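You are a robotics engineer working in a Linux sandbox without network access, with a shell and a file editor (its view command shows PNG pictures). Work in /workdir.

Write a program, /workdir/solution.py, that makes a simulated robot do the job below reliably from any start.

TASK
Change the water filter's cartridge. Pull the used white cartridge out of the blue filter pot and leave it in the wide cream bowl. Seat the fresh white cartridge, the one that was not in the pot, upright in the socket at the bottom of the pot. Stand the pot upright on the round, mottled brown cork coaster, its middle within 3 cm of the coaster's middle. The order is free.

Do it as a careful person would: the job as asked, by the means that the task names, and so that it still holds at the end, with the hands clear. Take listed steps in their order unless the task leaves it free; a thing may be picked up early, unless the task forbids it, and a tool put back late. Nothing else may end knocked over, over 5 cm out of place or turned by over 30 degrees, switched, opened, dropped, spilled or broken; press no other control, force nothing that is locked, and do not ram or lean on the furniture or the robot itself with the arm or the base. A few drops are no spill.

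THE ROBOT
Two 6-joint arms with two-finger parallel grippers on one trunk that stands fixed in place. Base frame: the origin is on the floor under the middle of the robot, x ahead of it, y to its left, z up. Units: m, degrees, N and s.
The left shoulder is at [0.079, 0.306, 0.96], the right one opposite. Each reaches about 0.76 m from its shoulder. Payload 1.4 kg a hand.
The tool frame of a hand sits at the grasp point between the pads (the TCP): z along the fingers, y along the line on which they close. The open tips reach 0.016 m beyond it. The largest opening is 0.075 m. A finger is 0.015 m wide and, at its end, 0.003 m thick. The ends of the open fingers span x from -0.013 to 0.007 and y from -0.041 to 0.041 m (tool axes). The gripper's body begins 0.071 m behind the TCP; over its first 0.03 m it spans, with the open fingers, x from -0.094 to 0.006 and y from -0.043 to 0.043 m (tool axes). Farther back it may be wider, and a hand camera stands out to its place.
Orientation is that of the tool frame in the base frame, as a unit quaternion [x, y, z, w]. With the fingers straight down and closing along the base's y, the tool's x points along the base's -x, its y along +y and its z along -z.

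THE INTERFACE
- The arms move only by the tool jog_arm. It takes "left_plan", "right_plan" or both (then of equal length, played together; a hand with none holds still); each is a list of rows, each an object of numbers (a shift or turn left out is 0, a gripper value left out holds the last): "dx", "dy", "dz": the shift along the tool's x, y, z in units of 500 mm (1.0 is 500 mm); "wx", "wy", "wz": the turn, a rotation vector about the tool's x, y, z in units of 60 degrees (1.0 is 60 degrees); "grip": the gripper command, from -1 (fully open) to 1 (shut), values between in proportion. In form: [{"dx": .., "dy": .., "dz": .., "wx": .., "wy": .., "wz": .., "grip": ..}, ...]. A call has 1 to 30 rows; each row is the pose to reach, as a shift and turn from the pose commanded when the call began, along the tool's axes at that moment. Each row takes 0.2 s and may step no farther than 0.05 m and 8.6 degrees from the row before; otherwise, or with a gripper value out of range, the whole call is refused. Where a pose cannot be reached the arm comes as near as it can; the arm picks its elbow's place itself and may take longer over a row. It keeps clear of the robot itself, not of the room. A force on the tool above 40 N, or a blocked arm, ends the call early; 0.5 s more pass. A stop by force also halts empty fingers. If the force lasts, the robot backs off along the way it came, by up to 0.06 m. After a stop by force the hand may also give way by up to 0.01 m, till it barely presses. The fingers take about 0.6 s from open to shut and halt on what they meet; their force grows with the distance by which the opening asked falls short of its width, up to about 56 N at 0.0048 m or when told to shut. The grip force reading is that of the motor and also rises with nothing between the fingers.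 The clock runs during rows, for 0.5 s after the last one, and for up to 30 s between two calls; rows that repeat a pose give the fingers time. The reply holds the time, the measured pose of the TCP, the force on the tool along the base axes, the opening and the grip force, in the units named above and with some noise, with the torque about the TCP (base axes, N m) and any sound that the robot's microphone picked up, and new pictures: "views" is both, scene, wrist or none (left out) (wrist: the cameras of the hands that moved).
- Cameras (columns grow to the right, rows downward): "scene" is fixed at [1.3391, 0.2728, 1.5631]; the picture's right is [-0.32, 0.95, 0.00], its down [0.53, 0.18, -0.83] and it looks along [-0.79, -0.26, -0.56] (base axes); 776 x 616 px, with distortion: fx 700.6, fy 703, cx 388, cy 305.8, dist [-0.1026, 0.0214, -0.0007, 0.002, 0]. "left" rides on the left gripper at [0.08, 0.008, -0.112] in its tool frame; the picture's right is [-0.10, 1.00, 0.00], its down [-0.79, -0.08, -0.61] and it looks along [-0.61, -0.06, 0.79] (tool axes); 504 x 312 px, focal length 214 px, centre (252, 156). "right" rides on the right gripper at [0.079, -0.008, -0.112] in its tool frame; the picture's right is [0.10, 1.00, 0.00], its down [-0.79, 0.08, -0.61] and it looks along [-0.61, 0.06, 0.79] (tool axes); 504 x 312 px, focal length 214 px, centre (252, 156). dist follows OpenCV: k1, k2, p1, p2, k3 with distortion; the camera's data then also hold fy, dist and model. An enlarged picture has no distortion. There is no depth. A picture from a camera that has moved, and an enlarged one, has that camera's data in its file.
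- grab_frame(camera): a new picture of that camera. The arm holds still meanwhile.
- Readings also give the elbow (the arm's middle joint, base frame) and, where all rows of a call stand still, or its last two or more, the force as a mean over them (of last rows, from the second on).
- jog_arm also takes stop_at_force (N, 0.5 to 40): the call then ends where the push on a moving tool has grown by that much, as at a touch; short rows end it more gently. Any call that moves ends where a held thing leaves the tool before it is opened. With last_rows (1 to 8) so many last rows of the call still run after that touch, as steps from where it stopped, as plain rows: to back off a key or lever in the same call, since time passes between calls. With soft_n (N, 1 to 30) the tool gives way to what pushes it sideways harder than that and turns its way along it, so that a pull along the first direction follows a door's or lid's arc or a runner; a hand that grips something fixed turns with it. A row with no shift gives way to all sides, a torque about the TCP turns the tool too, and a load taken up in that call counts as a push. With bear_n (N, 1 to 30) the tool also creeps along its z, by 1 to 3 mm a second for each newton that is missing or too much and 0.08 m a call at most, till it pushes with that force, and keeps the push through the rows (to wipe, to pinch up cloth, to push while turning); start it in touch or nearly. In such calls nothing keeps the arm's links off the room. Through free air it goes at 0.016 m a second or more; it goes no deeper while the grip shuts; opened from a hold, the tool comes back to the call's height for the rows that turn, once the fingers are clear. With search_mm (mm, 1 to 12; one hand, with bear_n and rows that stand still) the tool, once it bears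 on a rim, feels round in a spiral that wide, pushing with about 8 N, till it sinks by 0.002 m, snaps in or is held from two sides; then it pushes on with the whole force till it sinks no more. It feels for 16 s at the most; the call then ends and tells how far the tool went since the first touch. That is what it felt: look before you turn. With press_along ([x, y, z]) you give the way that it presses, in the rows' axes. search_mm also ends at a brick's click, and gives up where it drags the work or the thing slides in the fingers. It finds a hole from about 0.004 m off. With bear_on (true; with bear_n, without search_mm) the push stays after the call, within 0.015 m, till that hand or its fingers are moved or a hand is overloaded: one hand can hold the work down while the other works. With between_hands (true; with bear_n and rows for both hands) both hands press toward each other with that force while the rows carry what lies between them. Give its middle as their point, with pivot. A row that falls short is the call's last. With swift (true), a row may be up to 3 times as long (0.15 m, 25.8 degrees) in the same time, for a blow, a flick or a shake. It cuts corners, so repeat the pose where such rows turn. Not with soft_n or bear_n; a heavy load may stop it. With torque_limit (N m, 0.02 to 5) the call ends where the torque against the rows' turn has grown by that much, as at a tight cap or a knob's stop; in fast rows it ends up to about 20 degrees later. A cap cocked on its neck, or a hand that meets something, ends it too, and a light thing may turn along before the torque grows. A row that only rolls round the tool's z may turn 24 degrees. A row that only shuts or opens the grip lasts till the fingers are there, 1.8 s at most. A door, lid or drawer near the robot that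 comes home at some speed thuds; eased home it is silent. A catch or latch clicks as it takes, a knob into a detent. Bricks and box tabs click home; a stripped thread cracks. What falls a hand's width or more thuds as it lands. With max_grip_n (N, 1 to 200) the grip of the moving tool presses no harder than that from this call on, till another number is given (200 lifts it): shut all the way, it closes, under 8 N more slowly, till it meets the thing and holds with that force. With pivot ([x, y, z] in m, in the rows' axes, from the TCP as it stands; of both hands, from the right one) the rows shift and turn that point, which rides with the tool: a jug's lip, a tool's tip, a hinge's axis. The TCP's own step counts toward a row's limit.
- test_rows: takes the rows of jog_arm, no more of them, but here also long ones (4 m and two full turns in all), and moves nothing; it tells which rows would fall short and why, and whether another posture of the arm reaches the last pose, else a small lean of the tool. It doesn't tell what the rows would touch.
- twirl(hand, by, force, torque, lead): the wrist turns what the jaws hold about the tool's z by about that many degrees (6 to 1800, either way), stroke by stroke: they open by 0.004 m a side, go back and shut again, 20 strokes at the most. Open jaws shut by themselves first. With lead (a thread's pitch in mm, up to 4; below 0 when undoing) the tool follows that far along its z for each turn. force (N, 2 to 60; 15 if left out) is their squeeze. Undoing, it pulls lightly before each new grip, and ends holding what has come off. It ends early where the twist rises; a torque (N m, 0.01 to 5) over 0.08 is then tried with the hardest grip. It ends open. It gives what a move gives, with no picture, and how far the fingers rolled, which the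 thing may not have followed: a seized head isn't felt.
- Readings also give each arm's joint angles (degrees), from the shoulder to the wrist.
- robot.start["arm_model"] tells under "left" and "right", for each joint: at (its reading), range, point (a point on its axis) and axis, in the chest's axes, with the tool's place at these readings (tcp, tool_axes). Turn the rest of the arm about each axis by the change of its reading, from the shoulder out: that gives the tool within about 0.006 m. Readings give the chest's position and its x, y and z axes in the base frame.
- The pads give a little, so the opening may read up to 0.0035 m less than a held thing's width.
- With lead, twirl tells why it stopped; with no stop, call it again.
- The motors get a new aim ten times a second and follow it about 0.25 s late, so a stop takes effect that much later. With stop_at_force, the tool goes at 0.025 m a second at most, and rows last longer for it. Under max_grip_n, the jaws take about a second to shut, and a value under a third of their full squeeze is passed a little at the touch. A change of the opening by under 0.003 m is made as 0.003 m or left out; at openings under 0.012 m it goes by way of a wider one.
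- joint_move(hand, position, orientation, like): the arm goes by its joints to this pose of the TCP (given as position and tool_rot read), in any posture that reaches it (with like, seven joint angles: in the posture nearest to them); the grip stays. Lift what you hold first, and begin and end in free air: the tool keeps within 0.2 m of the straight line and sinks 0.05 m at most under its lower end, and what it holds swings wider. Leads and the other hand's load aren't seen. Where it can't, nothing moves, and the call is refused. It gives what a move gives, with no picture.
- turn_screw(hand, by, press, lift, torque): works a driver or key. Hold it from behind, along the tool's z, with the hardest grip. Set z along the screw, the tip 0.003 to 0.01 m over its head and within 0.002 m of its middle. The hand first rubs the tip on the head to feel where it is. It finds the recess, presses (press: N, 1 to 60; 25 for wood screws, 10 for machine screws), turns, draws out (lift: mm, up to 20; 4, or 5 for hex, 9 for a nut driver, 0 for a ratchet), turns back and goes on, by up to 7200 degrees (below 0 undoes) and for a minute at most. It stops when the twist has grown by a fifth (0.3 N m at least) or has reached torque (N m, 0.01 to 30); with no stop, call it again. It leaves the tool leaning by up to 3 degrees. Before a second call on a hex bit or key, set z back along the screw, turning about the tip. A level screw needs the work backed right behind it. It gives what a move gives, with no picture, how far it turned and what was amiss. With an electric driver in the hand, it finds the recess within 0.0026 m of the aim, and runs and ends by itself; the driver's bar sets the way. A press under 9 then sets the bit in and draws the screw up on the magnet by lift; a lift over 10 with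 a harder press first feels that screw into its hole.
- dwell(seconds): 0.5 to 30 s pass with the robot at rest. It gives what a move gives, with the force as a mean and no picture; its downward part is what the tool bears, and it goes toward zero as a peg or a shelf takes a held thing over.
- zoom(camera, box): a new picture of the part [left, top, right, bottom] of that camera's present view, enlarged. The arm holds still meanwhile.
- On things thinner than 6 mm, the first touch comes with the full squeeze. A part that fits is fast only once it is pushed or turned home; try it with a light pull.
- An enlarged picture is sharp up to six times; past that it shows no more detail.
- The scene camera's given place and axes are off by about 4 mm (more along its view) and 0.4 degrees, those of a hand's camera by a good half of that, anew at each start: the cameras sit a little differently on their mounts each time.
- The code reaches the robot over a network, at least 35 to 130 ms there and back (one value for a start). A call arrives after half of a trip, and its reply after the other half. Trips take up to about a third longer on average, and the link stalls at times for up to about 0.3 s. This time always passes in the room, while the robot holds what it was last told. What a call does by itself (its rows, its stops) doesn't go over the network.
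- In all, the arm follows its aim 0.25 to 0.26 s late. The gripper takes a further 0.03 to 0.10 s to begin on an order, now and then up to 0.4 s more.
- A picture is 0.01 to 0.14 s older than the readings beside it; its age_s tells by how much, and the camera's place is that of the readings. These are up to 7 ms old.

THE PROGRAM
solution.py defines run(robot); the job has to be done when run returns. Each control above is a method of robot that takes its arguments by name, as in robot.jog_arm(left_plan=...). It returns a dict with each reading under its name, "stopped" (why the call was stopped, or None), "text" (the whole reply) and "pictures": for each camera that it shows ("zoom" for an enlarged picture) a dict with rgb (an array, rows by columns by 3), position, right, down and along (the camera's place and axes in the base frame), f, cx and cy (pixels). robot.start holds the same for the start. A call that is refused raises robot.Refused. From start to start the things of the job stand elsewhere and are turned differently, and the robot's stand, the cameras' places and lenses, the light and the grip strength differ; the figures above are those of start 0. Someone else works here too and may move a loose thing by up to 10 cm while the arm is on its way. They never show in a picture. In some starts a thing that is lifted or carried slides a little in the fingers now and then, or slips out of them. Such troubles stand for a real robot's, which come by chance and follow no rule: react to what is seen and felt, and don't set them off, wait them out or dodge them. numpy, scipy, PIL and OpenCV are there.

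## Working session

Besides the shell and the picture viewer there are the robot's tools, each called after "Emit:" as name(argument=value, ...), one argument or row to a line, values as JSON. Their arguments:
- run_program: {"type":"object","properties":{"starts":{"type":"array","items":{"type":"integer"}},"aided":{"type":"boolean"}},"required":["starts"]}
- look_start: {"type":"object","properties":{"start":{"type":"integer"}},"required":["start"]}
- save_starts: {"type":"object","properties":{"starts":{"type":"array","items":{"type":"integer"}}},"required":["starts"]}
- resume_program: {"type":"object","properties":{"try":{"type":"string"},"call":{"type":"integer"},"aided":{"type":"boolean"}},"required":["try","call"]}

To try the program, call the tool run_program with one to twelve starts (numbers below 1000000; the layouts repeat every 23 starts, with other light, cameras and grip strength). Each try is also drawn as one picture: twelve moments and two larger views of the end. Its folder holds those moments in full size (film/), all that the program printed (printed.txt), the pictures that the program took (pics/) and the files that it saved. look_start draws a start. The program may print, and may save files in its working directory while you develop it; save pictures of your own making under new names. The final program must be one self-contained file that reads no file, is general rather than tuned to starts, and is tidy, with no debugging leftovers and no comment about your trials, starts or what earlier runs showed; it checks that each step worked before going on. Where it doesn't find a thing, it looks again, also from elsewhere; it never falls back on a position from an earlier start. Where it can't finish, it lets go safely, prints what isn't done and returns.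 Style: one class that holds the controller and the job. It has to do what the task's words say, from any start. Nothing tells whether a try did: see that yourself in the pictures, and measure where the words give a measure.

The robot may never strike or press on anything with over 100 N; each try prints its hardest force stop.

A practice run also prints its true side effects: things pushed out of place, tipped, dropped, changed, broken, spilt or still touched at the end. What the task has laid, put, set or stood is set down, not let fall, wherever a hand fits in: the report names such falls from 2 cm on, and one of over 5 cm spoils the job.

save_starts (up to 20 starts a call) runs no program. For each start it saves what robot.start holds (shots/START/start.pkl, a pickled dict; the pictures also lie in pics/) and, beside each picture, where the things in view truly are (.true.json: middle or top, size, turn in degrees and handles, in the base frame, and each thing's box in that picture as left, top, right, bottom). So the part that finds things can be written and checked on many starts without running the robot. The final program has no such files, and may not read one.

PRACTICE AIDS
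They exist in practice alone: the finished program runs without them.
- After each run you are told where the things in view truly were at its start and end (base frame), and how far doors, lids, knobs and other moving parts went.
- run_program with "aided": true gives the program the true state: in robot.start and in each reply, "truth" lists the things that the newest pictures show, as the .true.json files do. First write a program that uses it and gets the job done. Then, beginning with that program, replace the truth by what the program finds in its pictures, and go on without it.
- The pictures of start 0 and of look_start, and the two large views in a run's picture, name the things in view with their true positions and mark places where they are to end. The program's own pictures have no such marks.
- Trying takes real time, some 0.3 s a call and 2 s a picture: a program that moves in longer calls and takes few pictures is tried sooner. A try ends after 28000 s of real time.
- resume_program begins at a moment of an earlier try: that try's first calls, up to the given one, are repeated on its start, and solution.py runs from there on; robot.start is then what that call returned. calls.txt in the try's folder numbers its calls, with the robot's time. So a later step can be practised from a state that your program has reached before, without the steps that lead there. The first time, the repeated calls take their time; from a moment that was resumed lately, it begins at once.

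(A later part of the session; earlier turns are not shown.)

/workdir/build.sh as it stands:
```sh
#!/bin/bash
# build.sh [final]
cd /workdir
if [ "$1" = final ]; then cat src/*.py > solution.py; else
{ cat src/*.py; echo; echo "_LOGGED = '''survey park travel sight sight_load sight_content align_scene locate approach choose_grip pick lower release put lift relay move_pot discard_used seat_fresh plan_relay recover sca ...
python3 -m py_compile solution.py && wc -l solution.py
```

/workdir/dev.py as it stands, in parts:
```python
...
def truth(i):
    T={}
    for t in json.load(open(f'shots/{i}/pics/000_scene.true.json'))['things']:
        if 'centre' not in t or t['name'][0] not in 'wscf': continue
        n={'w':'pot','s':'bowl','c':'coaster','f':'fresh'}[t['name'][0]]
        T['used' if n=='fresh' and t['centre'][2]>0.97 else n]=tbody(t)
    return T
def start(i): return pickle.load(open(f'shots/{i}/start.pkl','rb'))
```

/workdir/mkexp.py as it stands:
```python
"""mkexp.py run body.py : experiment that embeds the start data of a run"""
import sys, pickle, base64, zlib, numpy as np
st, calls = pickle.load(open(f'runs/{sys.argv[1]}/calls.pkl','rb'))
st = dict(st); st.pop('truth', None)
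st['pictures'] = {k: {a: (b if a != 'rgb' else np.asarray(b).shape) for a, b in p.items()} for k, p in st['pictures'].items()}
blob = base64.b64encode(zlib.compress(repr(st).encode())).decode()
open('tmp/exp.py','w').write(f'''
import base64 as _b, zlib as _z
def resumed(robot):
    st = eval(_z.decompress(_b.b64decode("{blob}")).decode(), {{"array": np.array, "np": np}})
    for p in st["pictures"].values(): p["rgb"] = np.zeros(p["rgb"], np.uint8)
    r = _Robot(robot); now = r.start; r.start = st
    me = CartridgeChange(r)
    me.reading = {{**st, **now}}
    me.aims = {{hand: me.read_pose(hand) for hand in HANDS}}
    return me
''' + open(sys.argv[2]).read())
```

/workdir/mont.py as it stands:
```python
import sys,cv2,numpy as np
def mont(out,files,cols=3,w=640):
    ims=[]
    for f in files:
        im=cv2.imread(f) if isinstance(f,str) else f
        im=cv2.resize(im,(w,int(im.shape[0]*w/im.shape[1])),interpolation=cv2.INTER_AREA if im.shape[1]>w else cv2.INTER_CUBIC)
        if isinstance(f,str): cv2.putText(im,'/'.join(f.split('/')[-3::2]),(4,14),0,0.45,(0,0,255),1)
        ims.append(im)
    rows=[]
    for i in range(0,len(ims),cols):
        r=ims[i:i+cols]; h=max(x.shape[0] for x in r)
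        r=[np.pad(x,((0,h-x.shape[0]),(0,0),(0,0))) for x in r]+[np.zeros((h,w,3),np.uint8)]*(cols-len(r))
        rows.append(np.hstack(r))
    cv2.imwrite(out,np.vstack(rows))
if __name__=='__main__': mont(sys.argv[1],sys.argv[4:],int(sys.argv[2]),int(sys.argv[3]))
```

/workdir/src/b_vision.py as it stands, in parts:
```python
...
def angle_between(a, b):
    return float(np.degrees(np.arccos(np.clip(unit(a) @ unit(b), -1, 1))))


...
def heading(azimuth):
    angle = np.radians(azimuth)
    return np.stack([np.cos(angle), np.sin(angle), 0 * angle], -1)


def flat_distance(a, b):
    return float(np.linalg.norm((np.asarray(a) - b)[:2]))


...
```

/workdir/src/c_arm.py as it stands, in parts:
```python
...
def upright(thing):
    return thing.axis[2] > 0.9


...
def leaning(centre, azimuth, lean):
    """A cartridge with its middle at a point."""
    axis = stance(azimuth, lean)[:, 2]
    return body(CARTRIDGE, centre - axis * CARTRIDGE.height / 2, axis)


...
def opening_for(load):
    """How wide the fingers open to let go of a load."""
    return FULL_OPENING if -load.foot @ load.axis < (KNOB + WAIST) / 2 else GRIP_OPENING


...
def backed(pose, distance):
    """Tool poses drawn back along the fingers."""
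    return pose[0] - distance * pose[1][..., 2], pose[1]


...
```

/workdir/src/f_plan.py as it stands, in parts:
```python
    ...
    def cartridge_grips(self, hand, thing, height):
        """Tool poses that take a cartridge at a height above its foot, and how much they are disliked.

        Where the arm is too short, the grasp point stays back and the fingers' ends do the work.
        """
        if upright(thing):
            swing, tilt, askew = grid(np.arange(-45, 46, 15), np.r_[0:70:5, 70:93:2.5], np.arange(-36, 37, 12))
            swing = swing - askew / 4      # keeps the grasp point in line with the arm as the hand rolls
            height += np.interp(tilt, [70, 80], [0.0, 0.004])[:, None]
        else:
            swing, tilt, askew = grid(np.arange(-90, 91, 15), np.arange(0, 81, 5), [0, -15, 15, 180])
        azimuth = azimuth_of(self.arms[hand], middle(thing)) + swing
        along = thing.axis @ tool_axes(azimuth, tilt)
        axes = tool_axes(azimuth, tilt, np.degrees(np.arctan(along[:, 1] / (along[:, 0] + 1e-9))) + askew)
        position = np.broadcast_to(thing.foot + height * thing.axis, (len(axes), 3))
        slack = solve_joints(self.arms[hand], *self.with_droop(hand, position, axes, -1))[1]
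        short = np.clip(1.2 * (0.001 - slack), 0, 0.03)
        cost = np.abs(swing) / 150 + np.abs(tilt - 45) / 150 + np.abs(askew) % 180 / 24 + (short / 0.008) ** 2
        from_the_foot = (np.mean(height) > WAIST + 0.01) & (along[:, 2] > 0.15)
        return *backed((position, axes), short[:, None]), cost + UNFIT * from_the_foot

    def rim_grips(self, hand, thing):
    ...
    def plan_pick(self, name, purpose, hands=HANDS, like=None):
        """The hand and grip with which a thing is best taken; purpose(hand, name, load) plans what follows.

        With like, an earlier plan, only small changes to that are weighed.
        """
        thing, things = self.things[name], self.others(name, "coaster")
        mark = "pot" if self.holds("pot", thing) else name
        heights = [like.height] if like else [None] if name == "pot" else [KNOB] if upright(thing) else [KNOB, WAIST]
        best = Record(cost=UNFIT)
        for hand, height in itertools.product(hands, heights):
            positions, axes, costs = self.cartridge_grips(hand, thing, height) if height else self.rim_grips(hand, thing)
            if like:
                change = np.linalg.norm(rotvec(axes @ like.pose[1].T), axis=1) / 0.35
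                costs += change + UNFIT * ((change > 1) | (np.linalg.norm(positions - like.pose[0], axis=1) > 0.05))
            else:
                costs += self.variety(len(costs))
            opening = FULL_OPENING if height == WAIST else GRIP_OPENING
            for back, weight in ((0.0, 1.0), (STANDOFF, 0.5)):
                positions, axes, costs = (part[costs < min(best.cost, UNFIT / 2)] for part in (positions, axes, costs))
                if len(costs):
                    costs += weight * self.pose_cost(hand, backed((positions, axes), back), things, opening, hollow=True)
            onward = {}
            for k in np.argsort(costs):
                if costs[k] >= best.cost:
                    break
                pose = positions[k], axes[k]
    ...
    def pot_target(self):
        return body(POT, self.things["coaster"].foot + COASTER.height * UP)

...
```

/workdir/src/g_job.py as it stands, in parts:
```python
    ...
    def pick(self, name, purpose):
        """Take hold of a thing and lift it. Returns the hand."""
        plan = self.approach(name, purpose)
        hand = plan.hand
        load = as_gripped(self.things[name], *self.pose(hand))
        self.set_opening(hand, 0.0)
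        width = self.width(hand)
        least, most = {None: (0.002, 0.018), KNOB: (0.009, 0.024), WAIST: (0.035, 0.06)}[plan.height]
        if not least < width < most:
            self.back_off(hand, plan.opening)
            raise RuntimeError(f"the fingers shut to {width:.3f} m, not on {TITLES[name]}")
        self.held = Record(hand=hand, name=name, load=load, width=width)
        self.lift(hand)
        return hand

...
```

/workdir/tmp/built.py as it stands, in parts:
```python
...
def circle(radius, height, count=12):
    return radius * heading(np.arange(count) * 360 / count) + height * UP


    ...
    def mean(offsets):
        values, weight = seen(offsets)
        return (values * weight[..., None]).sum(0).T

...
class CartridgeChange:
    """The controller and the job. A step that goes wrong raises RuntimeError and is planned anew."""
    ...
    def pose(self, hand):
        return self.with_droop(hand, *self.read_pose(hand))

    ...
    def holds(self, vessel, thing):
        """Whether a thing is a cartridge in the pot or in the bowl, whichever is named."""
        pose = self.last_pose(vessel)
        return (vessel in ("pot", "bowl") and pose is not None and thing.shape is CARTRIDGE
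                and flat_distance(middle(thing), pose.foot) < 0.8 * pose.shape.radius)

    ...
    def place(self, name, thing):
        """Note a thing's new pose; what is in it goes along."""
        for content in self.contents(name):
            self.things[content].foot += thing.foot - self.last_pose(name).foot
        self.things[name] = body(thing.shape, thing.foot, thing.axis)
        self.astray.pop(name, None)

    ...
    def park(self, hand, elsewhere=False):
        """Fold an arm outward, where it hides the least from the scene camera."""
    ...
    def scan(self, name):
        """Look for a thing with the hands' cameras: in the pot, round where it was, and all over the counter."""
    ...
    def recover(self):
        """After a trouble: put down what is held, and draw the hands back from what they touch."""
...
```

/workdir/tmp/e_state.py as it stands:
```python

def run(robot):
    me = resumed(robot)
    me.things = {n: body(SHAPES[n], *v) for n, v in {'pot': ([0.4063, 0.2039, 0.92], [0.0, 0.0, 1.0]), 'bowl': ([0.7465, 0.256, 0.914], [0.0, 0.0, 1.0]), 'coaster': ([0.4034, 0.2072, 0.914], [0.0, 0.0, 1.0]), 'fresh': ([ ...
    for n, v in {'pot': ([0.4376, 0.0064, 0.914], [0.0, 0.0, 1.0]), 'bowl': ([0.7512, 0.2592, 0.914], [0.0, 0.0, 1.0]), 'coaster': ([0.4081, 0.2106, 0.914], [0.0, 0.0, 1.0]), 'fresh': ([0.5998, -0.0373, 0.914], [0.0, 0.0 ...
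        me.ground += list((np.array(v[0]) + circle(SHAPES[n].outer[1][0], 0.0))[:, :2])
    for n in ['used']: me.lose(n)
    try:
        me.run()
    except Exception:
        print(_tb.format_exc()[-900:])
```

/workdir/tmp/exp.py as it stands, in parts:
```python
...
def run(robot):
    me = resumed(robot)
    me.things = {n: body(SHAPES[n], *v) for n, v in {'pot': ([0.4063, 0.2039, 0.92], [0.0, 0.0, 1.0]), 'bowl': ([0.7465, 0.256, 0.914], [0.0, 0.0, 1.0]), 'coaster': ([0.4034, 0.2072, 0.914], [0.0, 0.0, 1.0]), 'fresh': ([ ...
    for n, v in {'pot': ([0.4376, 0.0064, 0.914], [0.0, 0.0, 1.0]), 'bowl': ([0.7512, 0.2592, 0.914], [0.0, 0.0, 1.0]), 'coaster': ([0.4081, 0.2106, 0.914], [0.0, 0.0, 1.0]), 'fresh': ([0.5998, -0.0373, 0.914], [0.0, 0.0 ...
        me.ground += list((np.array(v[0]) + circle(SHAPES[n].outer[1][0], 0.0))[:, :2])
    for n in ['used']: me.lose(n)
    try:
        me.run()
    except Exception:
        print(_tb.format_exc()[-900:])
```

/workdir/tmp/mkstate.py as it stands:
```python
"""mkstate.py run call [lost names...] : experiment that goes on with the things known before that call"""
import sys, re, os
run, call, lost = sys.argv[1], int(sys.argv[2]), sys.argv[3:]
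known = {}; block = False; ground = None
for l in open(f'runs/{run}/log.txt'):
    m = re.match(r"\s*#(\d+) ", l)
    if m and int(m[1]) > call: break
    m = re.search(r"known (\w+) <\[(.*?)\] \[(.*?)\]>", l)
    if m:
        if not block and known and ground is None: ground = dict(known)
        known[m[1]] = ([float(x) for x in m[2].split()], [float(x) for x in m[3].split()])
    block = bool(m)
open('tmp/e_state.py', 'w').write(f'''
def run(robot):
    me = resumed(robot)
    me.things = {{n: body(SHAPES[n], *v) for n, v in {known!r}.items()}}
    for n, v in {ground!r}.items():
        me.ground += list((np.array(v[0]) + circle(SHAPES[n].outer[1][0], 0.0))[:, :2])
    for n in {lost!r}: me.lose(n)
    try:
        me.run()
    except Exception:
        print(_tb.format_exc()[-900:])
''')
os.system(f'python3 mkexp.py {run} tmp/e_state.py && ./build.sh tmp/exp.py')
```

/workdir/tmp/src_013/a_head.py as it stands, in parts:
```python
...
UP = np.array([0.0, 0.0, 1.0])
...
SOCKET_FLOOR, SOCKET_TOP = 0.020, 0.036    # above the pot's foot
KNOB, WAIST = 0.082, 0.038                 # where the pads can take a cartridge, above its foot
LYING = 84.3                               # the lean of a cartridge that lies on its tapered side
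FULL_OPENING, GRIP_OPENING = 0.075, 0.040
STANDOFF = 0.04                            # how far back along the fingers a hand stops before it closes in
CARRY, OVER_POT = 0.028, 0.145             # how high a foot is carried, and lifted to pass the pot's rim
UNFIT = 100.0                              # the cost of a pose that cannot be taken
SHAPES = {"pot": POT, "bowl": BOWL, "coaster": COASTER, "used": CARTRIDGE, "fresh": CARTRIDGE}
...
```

View /workdir/tmp/m.png

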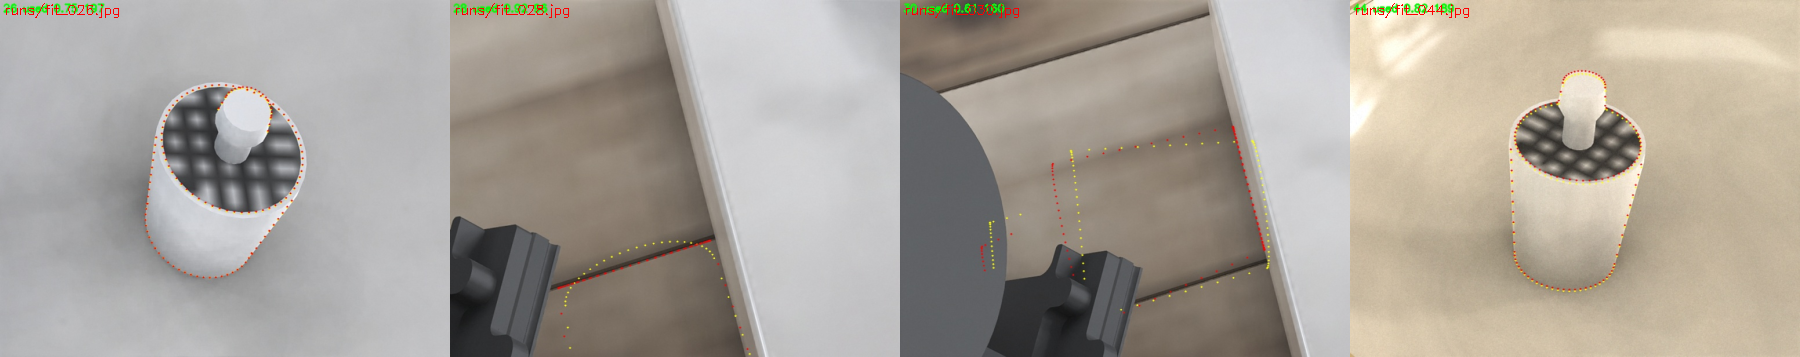

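```bash
cd /workdir && python3 tmp/mkstate.py 013_start12 75 used && python3 - <<'E'
s=open('/workdir/tmp/e_state.py').read()
s=s.replace("        me.run()\n","""        me.recover()
        me.park("left")
        me.scan("used")
        print({n: (t.foot, t.axis) for n, t in me.things.items()})
""")
open('/workdir/tmp/e_state.py','w').write(s)
E
python3 mkexp.py 013_start12 tmp/e_state.py && ./build.sh tmp/exp.py
```

```text
1740 solution.py
1743 solution.py
```

Emit:
resume_program(
  try="013_start12",
  call=75,
  aided=true,
)

```text
start 12: the program ran to its end; ended at 116 s after 7 calls; force stops 0; side effects: none; picture: runs/020_start12/film.png
truly, at the start (base frame, m): filter cartridge middle [0.436, 0.0, 0.978], turned -90.0 degrees; stoneware fruit bowl middle [0.746, 0.256, 0.948], turned -113.0 degrees; filter cartridge middle [0.599, -0.042, 0.958], turned -139.0 degrees; water filter pot middle [0.436, 0.0, 0.976], turned -90.0 degrees; cork coaster middle [0.404, 0.204, 0.917], turned -26.0 degrees
truly, at the end (base frame, m): filter cartridge middle [0.412, 0.221, 0.984], turned -50.0 degrees; stoneware fruit bowl middle [0.746, 0.256, 0.948], turned -113.0 degrees; filter cartridge middle [0.599, -0.042, 0.958], turned -139.0 degrees; cartridge seat in the filter pot top [0.406, 0.2, 0.939], turned -65.0 degrees; water filter pot middle [0.406, 0.2, 0.982], turned -65.0 degrees
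{'pot': (array([0.4082, 0.2019, 0.92  ]), array([0., 0., 1.])), 'bowl': (array([0.7465, 0.256 , 0.914 ]), array([0., 0., 1.])), 'coaster': (array([0.4034, 0.2072, 0.914 ]), array([0., 0., 1.])), 'fresh': (array([ 0.5951, -0.0406,  0.914 ]), array([0., 0., 1.])), 'used': (array([0.4047, 0.1897, 0.9552]), array([0.2141, 0.7559, 0.6187]))}
```

```bash
cd /workdir; cat runs/020_start12/log.txt | cut -c1-200 | grep -v truth; ls runs/020_start12/pics; python3 mont.py tmp/m.png 2 700 runs/020_start12/fit_*.jpg runs/020_start12/pics/*.png
```

```text
> recover
> park left
  > travel left ([0.3048 0.414  1.13  ] z=[ 0.5826  0.2717 -0.766 ])
    #1 jog_arm left n=12 t=101.1 p=[0.3045, 0.4138, 1.1349] F=[-0.3, -1.7, -2.3] w=0.0 g=40.6 
> scan used
  > travel left ([0.417  0.1334 1.1926] z=[ 0.6673  0.0901 -0.7393])
    #2 jog_arm left n=28 t=107.5 p=[0.4169, 0.136, 1.1988] F=[-2.0, 2.9, -2.8] w=0.0 g=40.7 
  > sight left pot 0.0400
    fit[1] pot d=[-9.5614 -4.443  -5.7182] lean=2.4 sup=0.97 n=188
  < sight view drop=-0.8 twist=[ 1.4305 -0.9305  0.    ] thing=<[0.4082 0.2019 0.92  ] [0. 0. 1.]> cpu=0.1
  > locate used left
    fit[2] used d=[-0.646   0.0626 -0.5811] lean=2.3 sup=0.37 n=104
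    fit[3] used d=[0.0891 0.5777 0.1189] lean=0.9 sup=0.91 n=191
  < locate True  cpu=2.1
  > park left
    > travel left ([0.3048 0.414  1.13  ] z=[ 0.5826  0.2717 -0.766 ])
      #7 jog_arm left n=28 t=116.2 p=[0.3031, 0.4136, 1.1312] F=[0.4, -0.5, 1.2] w=0.0 g=40.5 
097_zoom.json
097_zoom.png
098_left.json
098_left.png
099_zoom.json
099_zoom.png
100_zoom.json
100_zoom.png
```

View /workdir/tmp/m.png

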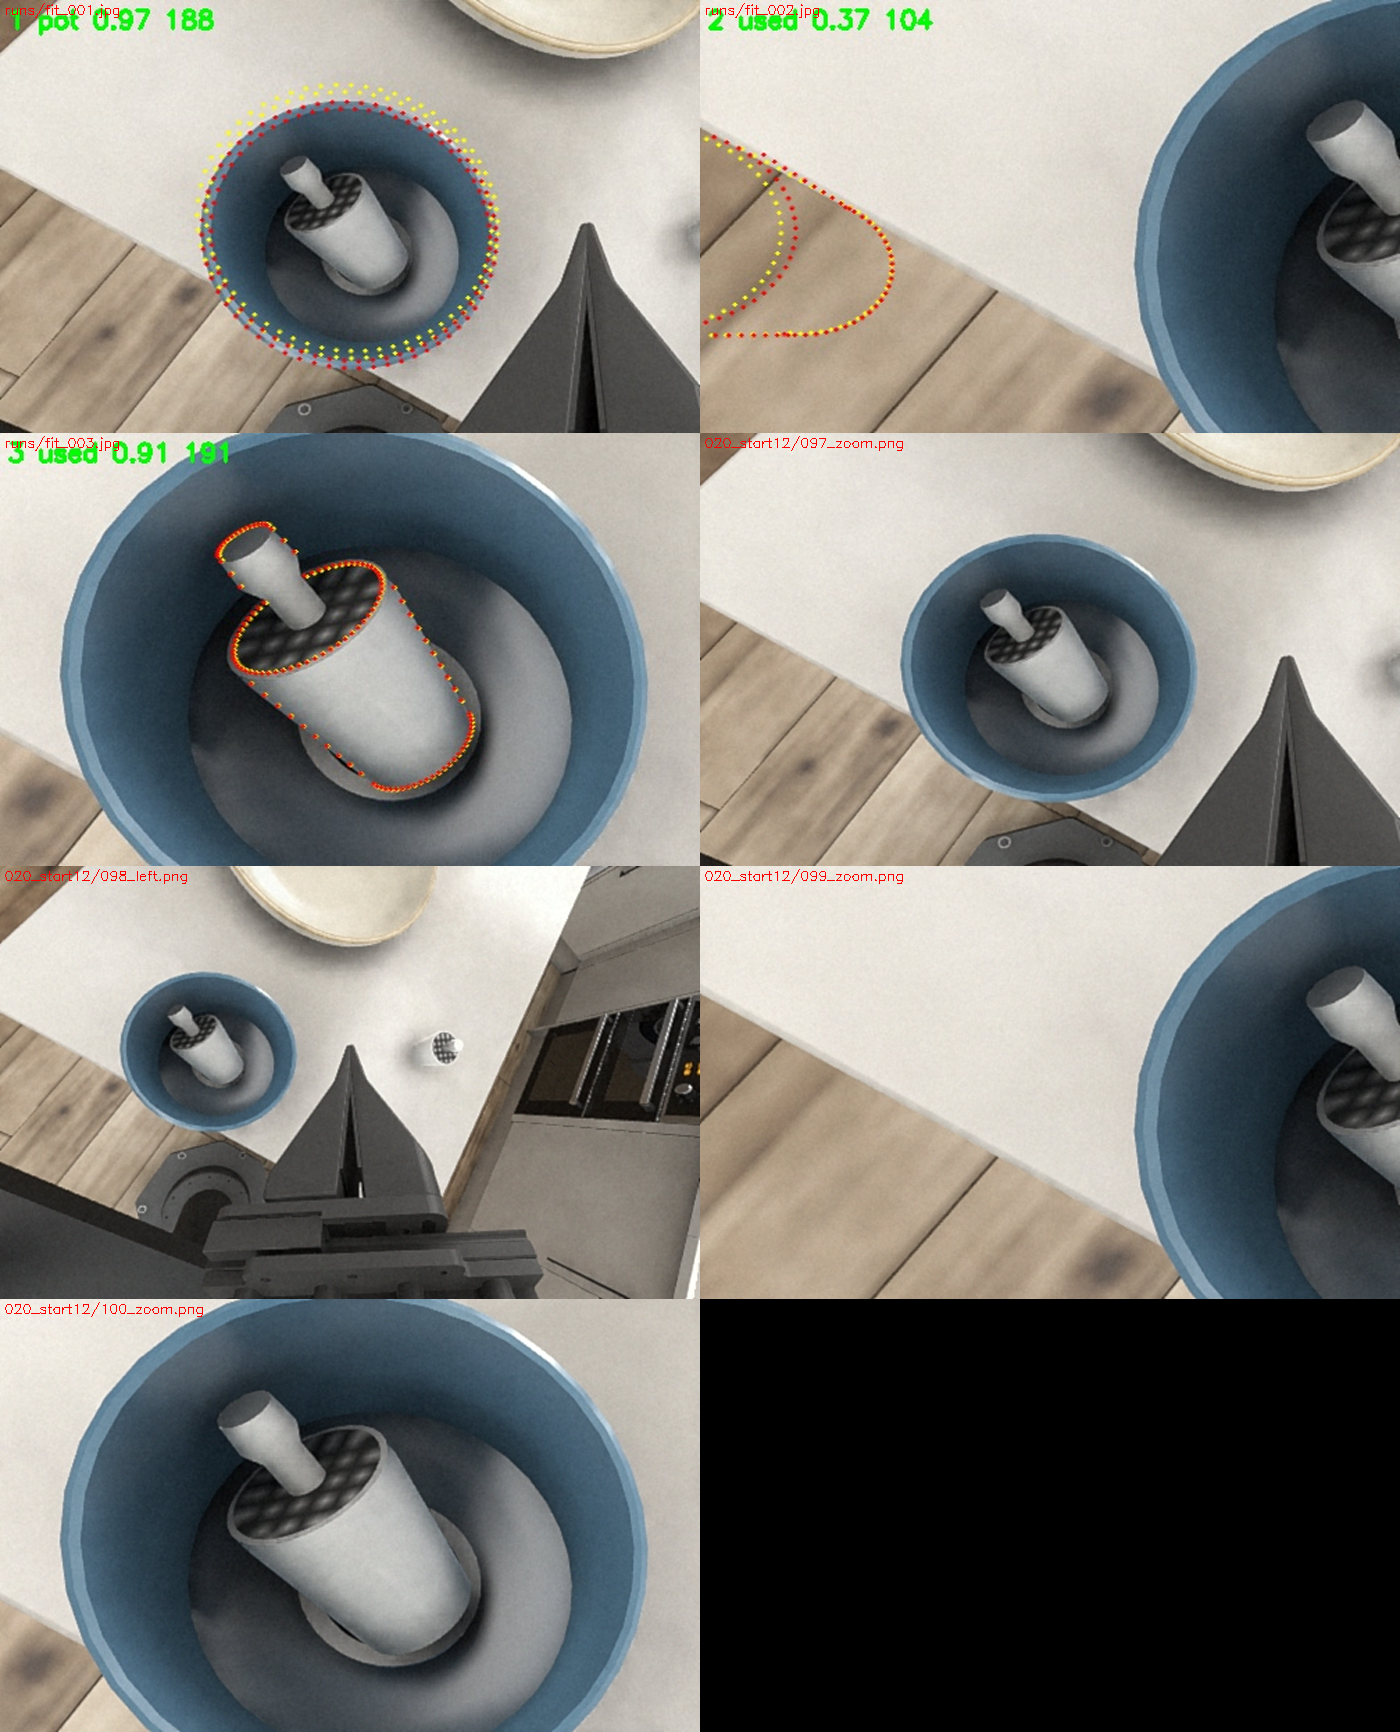

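```bash
cd /workdir && cat t5.py; python3 - <<'E'
p='/workdir/src/f_plan.py'; s=open(p).read()
old='''        heights = [like.height] if like else [None] if name == "pot" else [KNOB] if upright(thing) else [KNOB, WAIST]
        best = Record(cost=UNFIT)
        for hand, height in itertools.product(hands, heights):
'''
new='''        holds = ([(like.height, like.opening)] if like else [(None, GRIP_OPENING)] if name == "pot"
                 else HOLDS[:1] if upright(thing) else HOLDS if mark == name else NARROW_HOLDS)
        best = Record(cost=UNFIT)
        for hand, (height, opening) in itertools.product(hands, holds):
'''
assert old in s
s=s.replace(old,new).replace('''            opening = FULL_OPENING if height == WAIST else GRIP_OPENING
''','')
s=s.replace('''        short = np.clip(1.2 * (0.001 - slack), 0, 0.03)
''','''        short = np.clip(1.2 * (0.001 - slack), 0, 0.03)
''').replace('''        from_the_foot = (np.mean(height) > WAIST + 0.01) & (along[:, 2] > 0.15)
        return *backed((position, axes), short[:, None]), cost + UNFIT * from_the_foot
''','''        from_the_foot = (np.mean(height) > SHOULDER) & (along[:, 2] > 0.15)
        if self.holds("pot", thing) and not upright(thing):
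            short += 0.005
        return *backed((position, axes), short[:, None]), cost + UNFIT * from_the_foot
''')
open(p,'w').write(s)
p='/workdir/src/a_head.py'; s=open(p).read()
s=s.replace('''KNOB, WAIST = 0.082, 0.038                 # where the pads can take a cartridge, above its foot
''','''SHOULDER, KNOB = 0.060, 0.082              # above a cartridge's foot: the top of its body, and its knob
''').replace('''FULL_OPENING, GRIP_OPENING = 0.075, 0.040
''','''FULL_OPENING, GRIP_OPENING = 0.075, 0.040
HOLDS = [(KNOB, GRIP_OPENING), (0.038, FULL_OPENING)]    # the heights at which a cartridge is taken, with the openings
NARROW_HOLDS = [(0.077, 0.030), (0.045, 0.064)]          # the same for one that has toppled in the pot
''')
open(p,'w').write(s)
p='/workdir/src/c_arm.py'; s=open(p).read()
s=s.replace("< (KNOB + WAIST) / 2 else","< SHOULDER else")
open(p,'w').write(s)
p='/workdir/src/g_job.py'; s=open(p).read()
old='''        least, most = {None: (0.002, 0.018), KNOB: (0.009, 0.024), WAIST: (0.035, 0.06)}[plan.height]
'''
new='''        least, most = (0.002, 0.018) if name == "pot" else (0.009, 0.024) if plan.height > SHOULDER else (0.035, 0.06)
'''
assert old in s
open(p,'w').write(s.replace(old,new))
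E
grep -n WAIST src/*.py
cat > t14.py <<'E'
from dev import *
import sys,time
def ctl(i):
    me=CartridgeChange(Record(start=start(i))); me.things=truth(i)
    for n,t in me.things.items():
        if n!='used': me.ground+=list((t.foot+circle(SHAPES[n].outer[1][0],0.))[:,:2])
    return me
if __name__=='__main__':
  for i in map(int,sys.argv[1:]):
    me=ctl(i)
    me.place('pot',me.pot_target()); pot=me.things['pot']
    r=sorted(flat_distance(a.base,pot.foot) for a in me.arms.values())
    for lean,off,z in ((52,0.022,0.0625),(95,0.008,0.058)):
        out=''
        for az in range(0,360,45):
            me.things['used']=leaning(pot.foot+off*heading(az)+z*UP,az+180,lean)
            p=me.plan_pick('used',me.plan_bowl)
            out+=f" {p.cost:5.1f}{'k' if p.height>0.06 else 'w'}{p.hand[0]}" if p.cost<UNFIT else '     -- '
        print(f"{i:2d} r={r[0]:.2f},{r[1]:.2f} lean {lean}",out,flush=True)
E
time (python3 t14.py $(seq 0 11) > tmp/a.txt & python3 t14.py $(seq 12 22) > tmp/b.txt; wait); cat tmp/a.txt tmp/b.txt
```

```text
from dev import *
import sys,time
def desc(c,pl):
    if pl.cost>=UNFIT: return 'UNFIT'
    p,R=pl.pose; az=azimuth_of(c.arms[pl.hand],p); zaz=np.degrees(np.arctan2(R[1,2],R[0,2]))
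    return '%s %.2f r%.2f t%.0f sw%.0f ro%.0f o%.0f'%(pl.hand[0],pl.cost,flat_distance(p,c.arms[pl.hand].base),angle_between(R[:,2],-UP),zaz-az,np.degrees(np.arcsin(R[2,1])),pl.opening*1000)
def setup(i):
    c=CartridgeChange(Record(start=start(i))); c.things=truth(i)
    c.ground=[point[:2] for thing in c.things.values() for point in thing.foot + circle(thing.shape.outer[1][0], 0.0)]
    return c
if __name__=='__main__':
  for i in map(int,sys.argv[1:]):
    c=setup(i); t0=time.time()
    o=f'{i:2d} pot '+desc(c,c.plan_pick('pot',c.plan_coaster))
    o+=' | used now %.2f'%min(99,c.plan_pick('used',c.plan_bowl).cost)
    c.place('pot',c.pot_target())
    pl=c.plan_pick('used',c.plan_bowl); o+=' later '+desc(c,pl)
    if pl.cost<UNFIT:
        b=c.plan_bowl(pl.hand,'used',as_gripped(c.things['used'],*pl.pose)); o+=' rho%.3f lean%d'%(flat_distance(b.foot,c.things['bowl'].foot),angle_between(b.frame[:,2],UP))
    c.things['used']=body(CARTRIDGE,c.things['bowl'].foot+.01*UP)
    pl=c.plan_pick('fresh',c.plan_socket); o+=' | fresh '+desc(c,pl)
    if pl.cost>1.4:
        sp=c.plan_relay('fresh',c.plan_socket,pl.cost)
        if sp is not None:
            o+=' via '+str(sp.foot[:2].round(2))+desc(c,c.plan_pick('fresh',c.putting(sp))); c.things['fresh']=sp; o+=' then '+desc(c,c.plan_pick('fresh',c.plan_socket))
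    print(o,'%.0fs'%(time.time()-t0),flush=True)
 0 r=0.41,0.53 lean 52    1.4kl   1.9kl   5.1kr     --      --   53.0kl   1.6kl   1.3kl
 0 r=0.41,0.53 lean 95      --      --      --      --      --      --      --      -- 
 1 r=0.33,0.58 lean 52    1.4kl   1.6kl   3.6kl   3.5kl   3.5kl   3.5kl   1.7kl   1.4kl
 1 r=0.33,0.58 lean 95    5.0wl   5.5wl     --      --      --      --    5.2wl   4.8wl
 2 r=0.39,0.54 lean 52    1.4kl   1.7kl   2.9kl   2.6kl   2.8kl   2.9kl   1.7kl   1.3kl
 2 r=0.39,0.54 lean 95    3.4wl   3.8kl   3.9kl   3.8kl   3.9kl   3.8kl   3.5wl   3.2wl
 3 r=0.42,0.60 lean 52    1.3kl   2.0kl   4.1kl  53.8kl  53.8kl   4.1kl   2.0kl   1.3kl
 3 r=0.42,0.60 lean 95    5.0wl  55.7wl     --      --      --      --    5.4wl   5.0wl
 4 r=0.43,0.53 lean 52    1.4kl   2.1kl  53.0kl  52.4kl  53.1kl  52.9kl   1.6kl   1.3kl
 4 r=0.43,0.53 lean 95    3.2wl   3.7kl   3.9kl   4.9kl   4.4kl   3.8kl   3.6wl   3.2wl
 5 r=0.29,0.59 lean 52    1.3kl   1.6kl   2.2kl   2.2kl   2.2kl   2.3kl   1.7kl   1.4kl
 5 r=0.29,0.59 lean 95    2.0wl   2.4wl   2.1kl   2.1kl   2.1kl   2.1kl   2.1kl   2.2wl
 6 r=0.47,0.62 lean 52    1.7kl   2.1kl     --      --      --      --    2.4kl   1.8kl
 6 r=0.47,0.62 lean 95    5.2wl     --      --      --      --      --    5.9wl   5.1wl
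 7 r=0.43,0.57 lean 52    1.3kl   2.1kl  54.8kl  54.9kl     --      --    2.0kl   1.3kl
 7 r=0.43,0.57 lean 95    6.6wl   7.0wl     --      --      --      --   57.5wl   6.7wl
 8 r=0.36,0.63 lean 52    1.4kl   1.6kl   2.6kl     --      --      --    1.8kl   1.5kl
 8 r=0.36,0.63 lean 95      --      --      --      --      --      --      --      -- 
 9 r=0.42,0.61 lean 52    1.3kl   2.0kl     --      --      --      --    2.1kl   1.4kl
 9 r=0.42,0.61 lean 95      --      --      --      --      --      --      --      -- 
10 r=0.35,0.69 lean 52    1.2kr   1.5kr   2.2kr   3.4kr   3.0kr   3.5kr   2.2kr   1.5kr
10 r=0.35,0.69 lean 95    3.7wr   4.1wr   5.0wr     --      --      --   54.6wr   3.9wr
11 r=0.46,0.62 lean 52    1.7kl   2.1kl  53.8kl  54.6kl  54.7kl  53.7kl   2.3kl   1.8kl
11 r=0.46,0.62 lean 95    4.4wl  54.6wl  56.0kl  57.5kl     --   56.9kl   4.6wl   4.2wl
12 r=0.36,0.61 lean 52    1.3kl   1.6kl   2.9kl   2.8kl   2.6kl   3.0kl   1.7kl   1.4kl
12 r=0.36,0.61 lean 95    3.5wl   3.8wl  55.7kl  55.6kl  55.5kl  55.7kl   4.1wl   3.7wl
13 r=0.48,0.70 lean 52   56.6kl   6.8kl     --      --      --      --      --   56.4kl
13 r=0.48,0.70 lean 95      --      --      --      --      --      --      --      -- 
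14 r=0.51,0.51 lean 52    2.2kl   2.4kr   2.9kr     --      --      --    2.4kl   2.0kl
14 r=0.51,0.51 lean 95    5.7wl     --      --      --      --      --    6.2wl   5.0wl
15 r=0.49,0.59 lean 52    1.9kl   2.7kl     --      --      --      --    2.2kl   1.8kl
15 r=0.49,0.59 lean 95      --      --      --      --      --      --      --      -- 
16 r=0.36,0.61 lean 52    1.3kl   1.6kl   2.7kl     --      --      --    1.7kl   1.4kl
16 r=0.36,0.61 lean 95      --      --      --      --      --      --      --      -- 
17 r=0.36,0.56 lean 52    1.3kl   1.6kl   2.2kl   2.8kl   2.7kl   2.2kl   1.6kl   1.3kl
17 r=0.36,0.56 lean 95    2.5wl   2.2kl   2.3kl   2.4kl   2.4kl   2.3kl   2.4kl   2.6wl
18 r=0.40,0.63 lean 52    1.3kl   1.6kl   2.8kl   3.2kl   2.5kl   3.0kl   1.8kl   1.4kl
18 r=0.40,0.63 lean 95    2.8wl   3.2wl   3.2kl   3.4kl   3.3kl   3.3kl   3.0kl   2.8wl
19 r=0.42,0.55 lean 52    1.5kr   1.4kr   1.8kr     --      --      --    3.8kl   2.2kr
19 r=0.42,0.55 lean 95      --      --      --      --      --      --      --      -- 
20 r=0.35,0.61 lean 52    1.3kl   1.6kl  52.7kl  55.3kl  55.2kl  56.9kl   1.7kl   1.4kl
20 r=0.35,0.61 lean 95   56.8wl  57.1wl     --      --      --      --   57.4wl  57.0wl
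21 r=0.35,0.62 lean 52    1.3kl   1.6kl   2.6kl   4.6kl   4.0kl   4.6kl   1.8kl   1.4kl
21 r=0.35,0.62 lean 95    6.2wl   6.6wl  57.8wl     --      --      --    6.6wl   6.2wl
22 r=0.38,0.62 lean 52    1.3kl   1.7kl  53.1kl  56.6kl  56.5kl     --    1.7kl   1.4kl
22 r=0.38,0.62 lean 95      --      --      --      --      --      --      --      -- 
real	0m36.565s
user	1m6.049s
sys	0m1.173s
```

```bash
cd /workdir && cat > t15.py <<'E'
from t14 import *
for i in map(int,sys.argv[1:]):
    me=ctl(i)
    me.place('pot',me.pot_target()); pot=me.things['pot']
    r=sorted(flat_distance(a.base,pot.foot) for a in me.arms.values())
    for lean,off,z in ((52,0.022,0.0625),(95,0.008,0.058)):
        out=''
        for az in range(0,360,45):
            me.things['used']=leaning(pot.foot+off*heading(az)+z*UP,az+180,lean)
            p=me.plan_pick('used',lambda *a: Record(cost=0))
            out+=f" {p.cost:5.1f}{'k' if p.height>0.06 else 'w'}{p.hand[0]}t{angle_between(p.pose[1][:,2],-UP):02.0f}" if p.cost<UNFIT else '     --    '
        print(f"{i:2d} r={r[0]:.2f},{r[1]:.2f} lean {lean}",out,flush=True)
E
time (python3 t15.py $(seq 0 11) > tmp/a.txt & python3 t15.py $(seq 12 22) > tmp/b.txt; wait); cat tmp/a.txt tmp/b.txt | sort -k2,2 -s
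```

```text
 5 r=0.29,0.59 lean 52    0.9wlt35   1.0klt15   1.3klt15   1.5wlt00   1.4wlt05   1.4wlt00   0.9klt10   1.0klt45
 5 r=0.29,0.59 lean 95    1.0wlt25   1.4wlt25   0.8klt00   0.8klt00   0.8klt00   0.8klt00   0.7klt00   1.3wlt25
 1 r=0.33,0.58 lean 52    1.0klt45   1.0klt15   1.5klt10   1.7klt05   1.7klt05   1.6klt10   0.9klt10   1.0klt45
 1 r=0.33,0.58 lean 95    1.8wlt25   1.1klt00   0.9klt00   0.9klt00   0.9klt00   0.9klt00   0.8klt00   1.7wlt25
20 r=0.35,0.61 lean 52    0.8wlt35   1.1klt15   1.4klt15   1.7wlt05   1.6wlt05   1.7klt10   0.9klt10   1.0klt45
20 r=0.35,0.61 lean 95    1.1wlt25   1.4wlt25   1.1klt00   1.2klt05   1.2klt05   1.1klt00   0.9klt05   1.3wlt25
21 r=0.35,0.62 lean 52    0.9klt45   1.3klt45   1.3klt15   2.0klt10   1.6wlt05   1.7klt10   1.0klt10   1.0wlt35
21 r=0.35,0.62 lean 95    1.2wlt25   1.5wlt25   1.1klt00   1.1klt00   1.1klt00   1.1klt00   0.9klt05   1.2wlt25
10 r=0.35,0.69 lean 52    0.8krt45   1.2krt45   1.1krt10   1.8krt05   1.5wrt05   1.8krt05   1.1krt15   1.1krt45
10 r=0.35,0.69 lean 95    1.1wrt25   1.5wrt25   0.9krt05   1.1krt00   1.1krt05   1.1krt00   1.0krt05   1.3wrt25
17 r=0.36,0.56 lean 52    1.0klt45   1.0klt15   1.7klt10   2.3klt10   2.2klt10   1.6klt10   1.0klt15   1.0klt45
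17 r=0.36,0.56 lean 95    1.8wlt25   1.0klt05   1.1klt05   1.2klt05   1.2klt05   1.1klt05   1.2klt05   1.8wlt25
12 r=0.36,0.61 lean 52    0.9wlt35   1.2klt15   1.4klt15   1.8wlt05   1.6wlt05   1.7klt10   0.9klt10   1.0klt45
12 r=0.36,0.61 lean 95    1.1wlt25   1.4wlt25   1.1klt05   1.2klt05   1.2klt05   1.2klt05   0.9klt05   1.3wlt25
16 r=0.36,0.61 lean 52    0.9wlt35   1.2klt45   1.4klt15   1.9wlt05   1.7wlt05   1.8klt10   0.9klt10   1.0klt45
16 r=0.36,0.61 lean 95    1.1wlt25   1.4wlt25   1.1klt05   1.2klt05   1.2klt05   1.2klt05   0.9klt05   1.2wlt25
 8 r=0.36,0.63 lean 52    0.9klt45   1.2klt45   1.3klt15   2.0klt10   1.7wlt05   1.8klt10   1.0klt10   1.0wlt35
 8 r=0.36,0.63 lean 95    1.3wlt25   1.6wlt25   1.0klt05   1.2klt05   1.2klt05   1.2klt05   0.9klt05   1.3wlt25
22 r=0.38,0.62 lean 52    0.9wlt35   1.2klt45   1.5klt15   2.0klt10   1.8klt10   1.8klt10   1.0klt10   1.0klt45
22 r=0.38,0.62 lean 95    1.1wlt25   1.4wlt25   1.1klt05   1.3klt05   1.2wlt10   1.2klt05   0.9klt05   1.3wlt25
 2 r=0.39,0.54 lean 52    1.0klt45   0.9krt45   1.1krt45   1.9klt10   2.1klt10   1.6klt15   1.2klt45   0.9wlt35
 2 r=0.39,0.54 lean 95    1.3wlt25   1.0klt05   1.3klt05   1.3wlt10   1.4klt05   1.2klt05   1.4wlt25   1.1wlt25
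18 r=0.40,0.63 lean 52    0.9klt45   1.3klt45   1.6klt15   2.4klt10   1.9klt10   1.9klt10   1.0klt15   1.0wlt35
18 r=0.40,0.63 lean 95    1.1wlt25   1.5wlt25   1.2klt05   1.4wlt15   1.3wlt10   1.4klt05   1.0klt05   1.2wlt25
 0 r=0.41,0.53 lean 52    1.0klt45   0.8krt45   1.2krt45   2.0klt10   2.6klt10   1.8klt15   1.2klt45   0.9wlt35
 0 r=0.41,0.53 lean 95    1.2wlt25   1.1klt05   1.5klt05   1.3wlt15   1.4wlt15   1.4klt05   1.4wlt25   1.1wlt25
19 r=0.42,0.55 lean 52    1.1krt45   0.9krt45   1.2wrt35   2.0krt10  51.9krt05  51.8krt05   1.2klt45   0.8klt45
19 r=0.42,0.55 lean 95    1.4wrt25   1.2wrt25   1.4wrt25   1.4krt10   1.4wrt15   1.4wrt15   1.6krt10   1.3krt05
 3 r=0.42,0.60 lean 52    1.0klt45   1.1klt15   2.1klt10  51.9klt05  51.9klt05   2.1klt10   1.0klt15   1.0klt45
 3 r=0.42,0.60 lean 95    1.9wlt25   1.4klt05   1.5klt10   1.8wlt15   1.8wlt10   1.6klt10   1.4klt05   1.8wlt25
 9 r=0.42,0.61 lean 52    0.9klt45   1.2klt45   2.1klt10  51.9klt10  52.0klt05   2.2klt10   1.0klt15   1.0klt45
 9 r=0.42,0.61 lean 95    1.4wlt25   1.6klt10   1.5klt10   1.5wlt15   1.4wlt15   1.6klt10   1.4klt05   1.7wlt25
 4 r=0.43,0.53 lean 52    1.0wlt35   0.8wrt35   1.2krt45  51.8klt10  52.2klt05  51.7klt10   1.3klt45   0.9klt45
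 4 r=0.43,0.53 lean 95    1.2wlt25   1.2wrt30   1.6klt10   1.3wlt15   1.4wlt15   1.6klt10   1.6wlt25   1.2wlt25
 7 r=0.43,0.57 lean 52    1.0klt45   1.0klt15   2.4krt45  52.2klt05  52.2klt05  51.8klt10   1.2klt45   1.0klt45
 7 r=0.43,0.57 lean 95    1.7wlt25   1.8klt10   1.6klt10   1.9wlt15   1.9wlt15   1.5klt10   1.6klt10   1.8wlt25
11 r=0.46,0.62 lean 52    1.0klt45   1.2klt45  52.4klt10  53.4klt10  53.5klt10  52.5klt10   1.1klt15   1.0klt45
11 r=0.46,0.62 lean 95    1.8wlt25   2.1klt15   2.0klt15   2.1wlt15   2.1wlt15   2.1klt15   2.2klt15   1.7wlt25
 6 r=0.47,0.62 lean 52    1.0klt45   1.2klt45     --         --         --         --       1.3klt45   1.0klt45
 6 r=0.47,0.62 lean 95    1.8wlt25   2.1klt15   2.0klt15  52.5wlt15  52.5wlt15   2.1klt15   2.2klt15   1.7wlt25
13 r=0.48,0.70 lean 52    0.9klt45   1.2klt45  52.6klt40     --         --         --       1.8klt35   1.1klt45
13 r=0.48,0.70 lean 95    1.6wlt25   2.0wlt30   2.0klt15   2.8klt15     --       2.3klt15   2.0klt15   2.1wlt30
15 r=0.49,0.59 lean 52    1.0klt45   1.3klt45     --         --         --         --       1.4klt35   1.0klt45
15 r=0.49,0.59 lean 95    1.7wlt25  52.6klt15   2.4klt15     --         --       2.3klt15  52.6klt15   1.9wlt25
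14 r=0.51,0.51 lean 52    1.1klt45   0.9krt45   1.2krt45     --         --         --       1.2klt45   0.9klt45
14 r=0.51,0.51 lean 95    2.3wrt35   1.8wrt30  53.1wrt30     --         --         --       3.0wlt30   1.8wlt30
real	0m7.026s
user	0m12.982s
sys	0m0.177s
```

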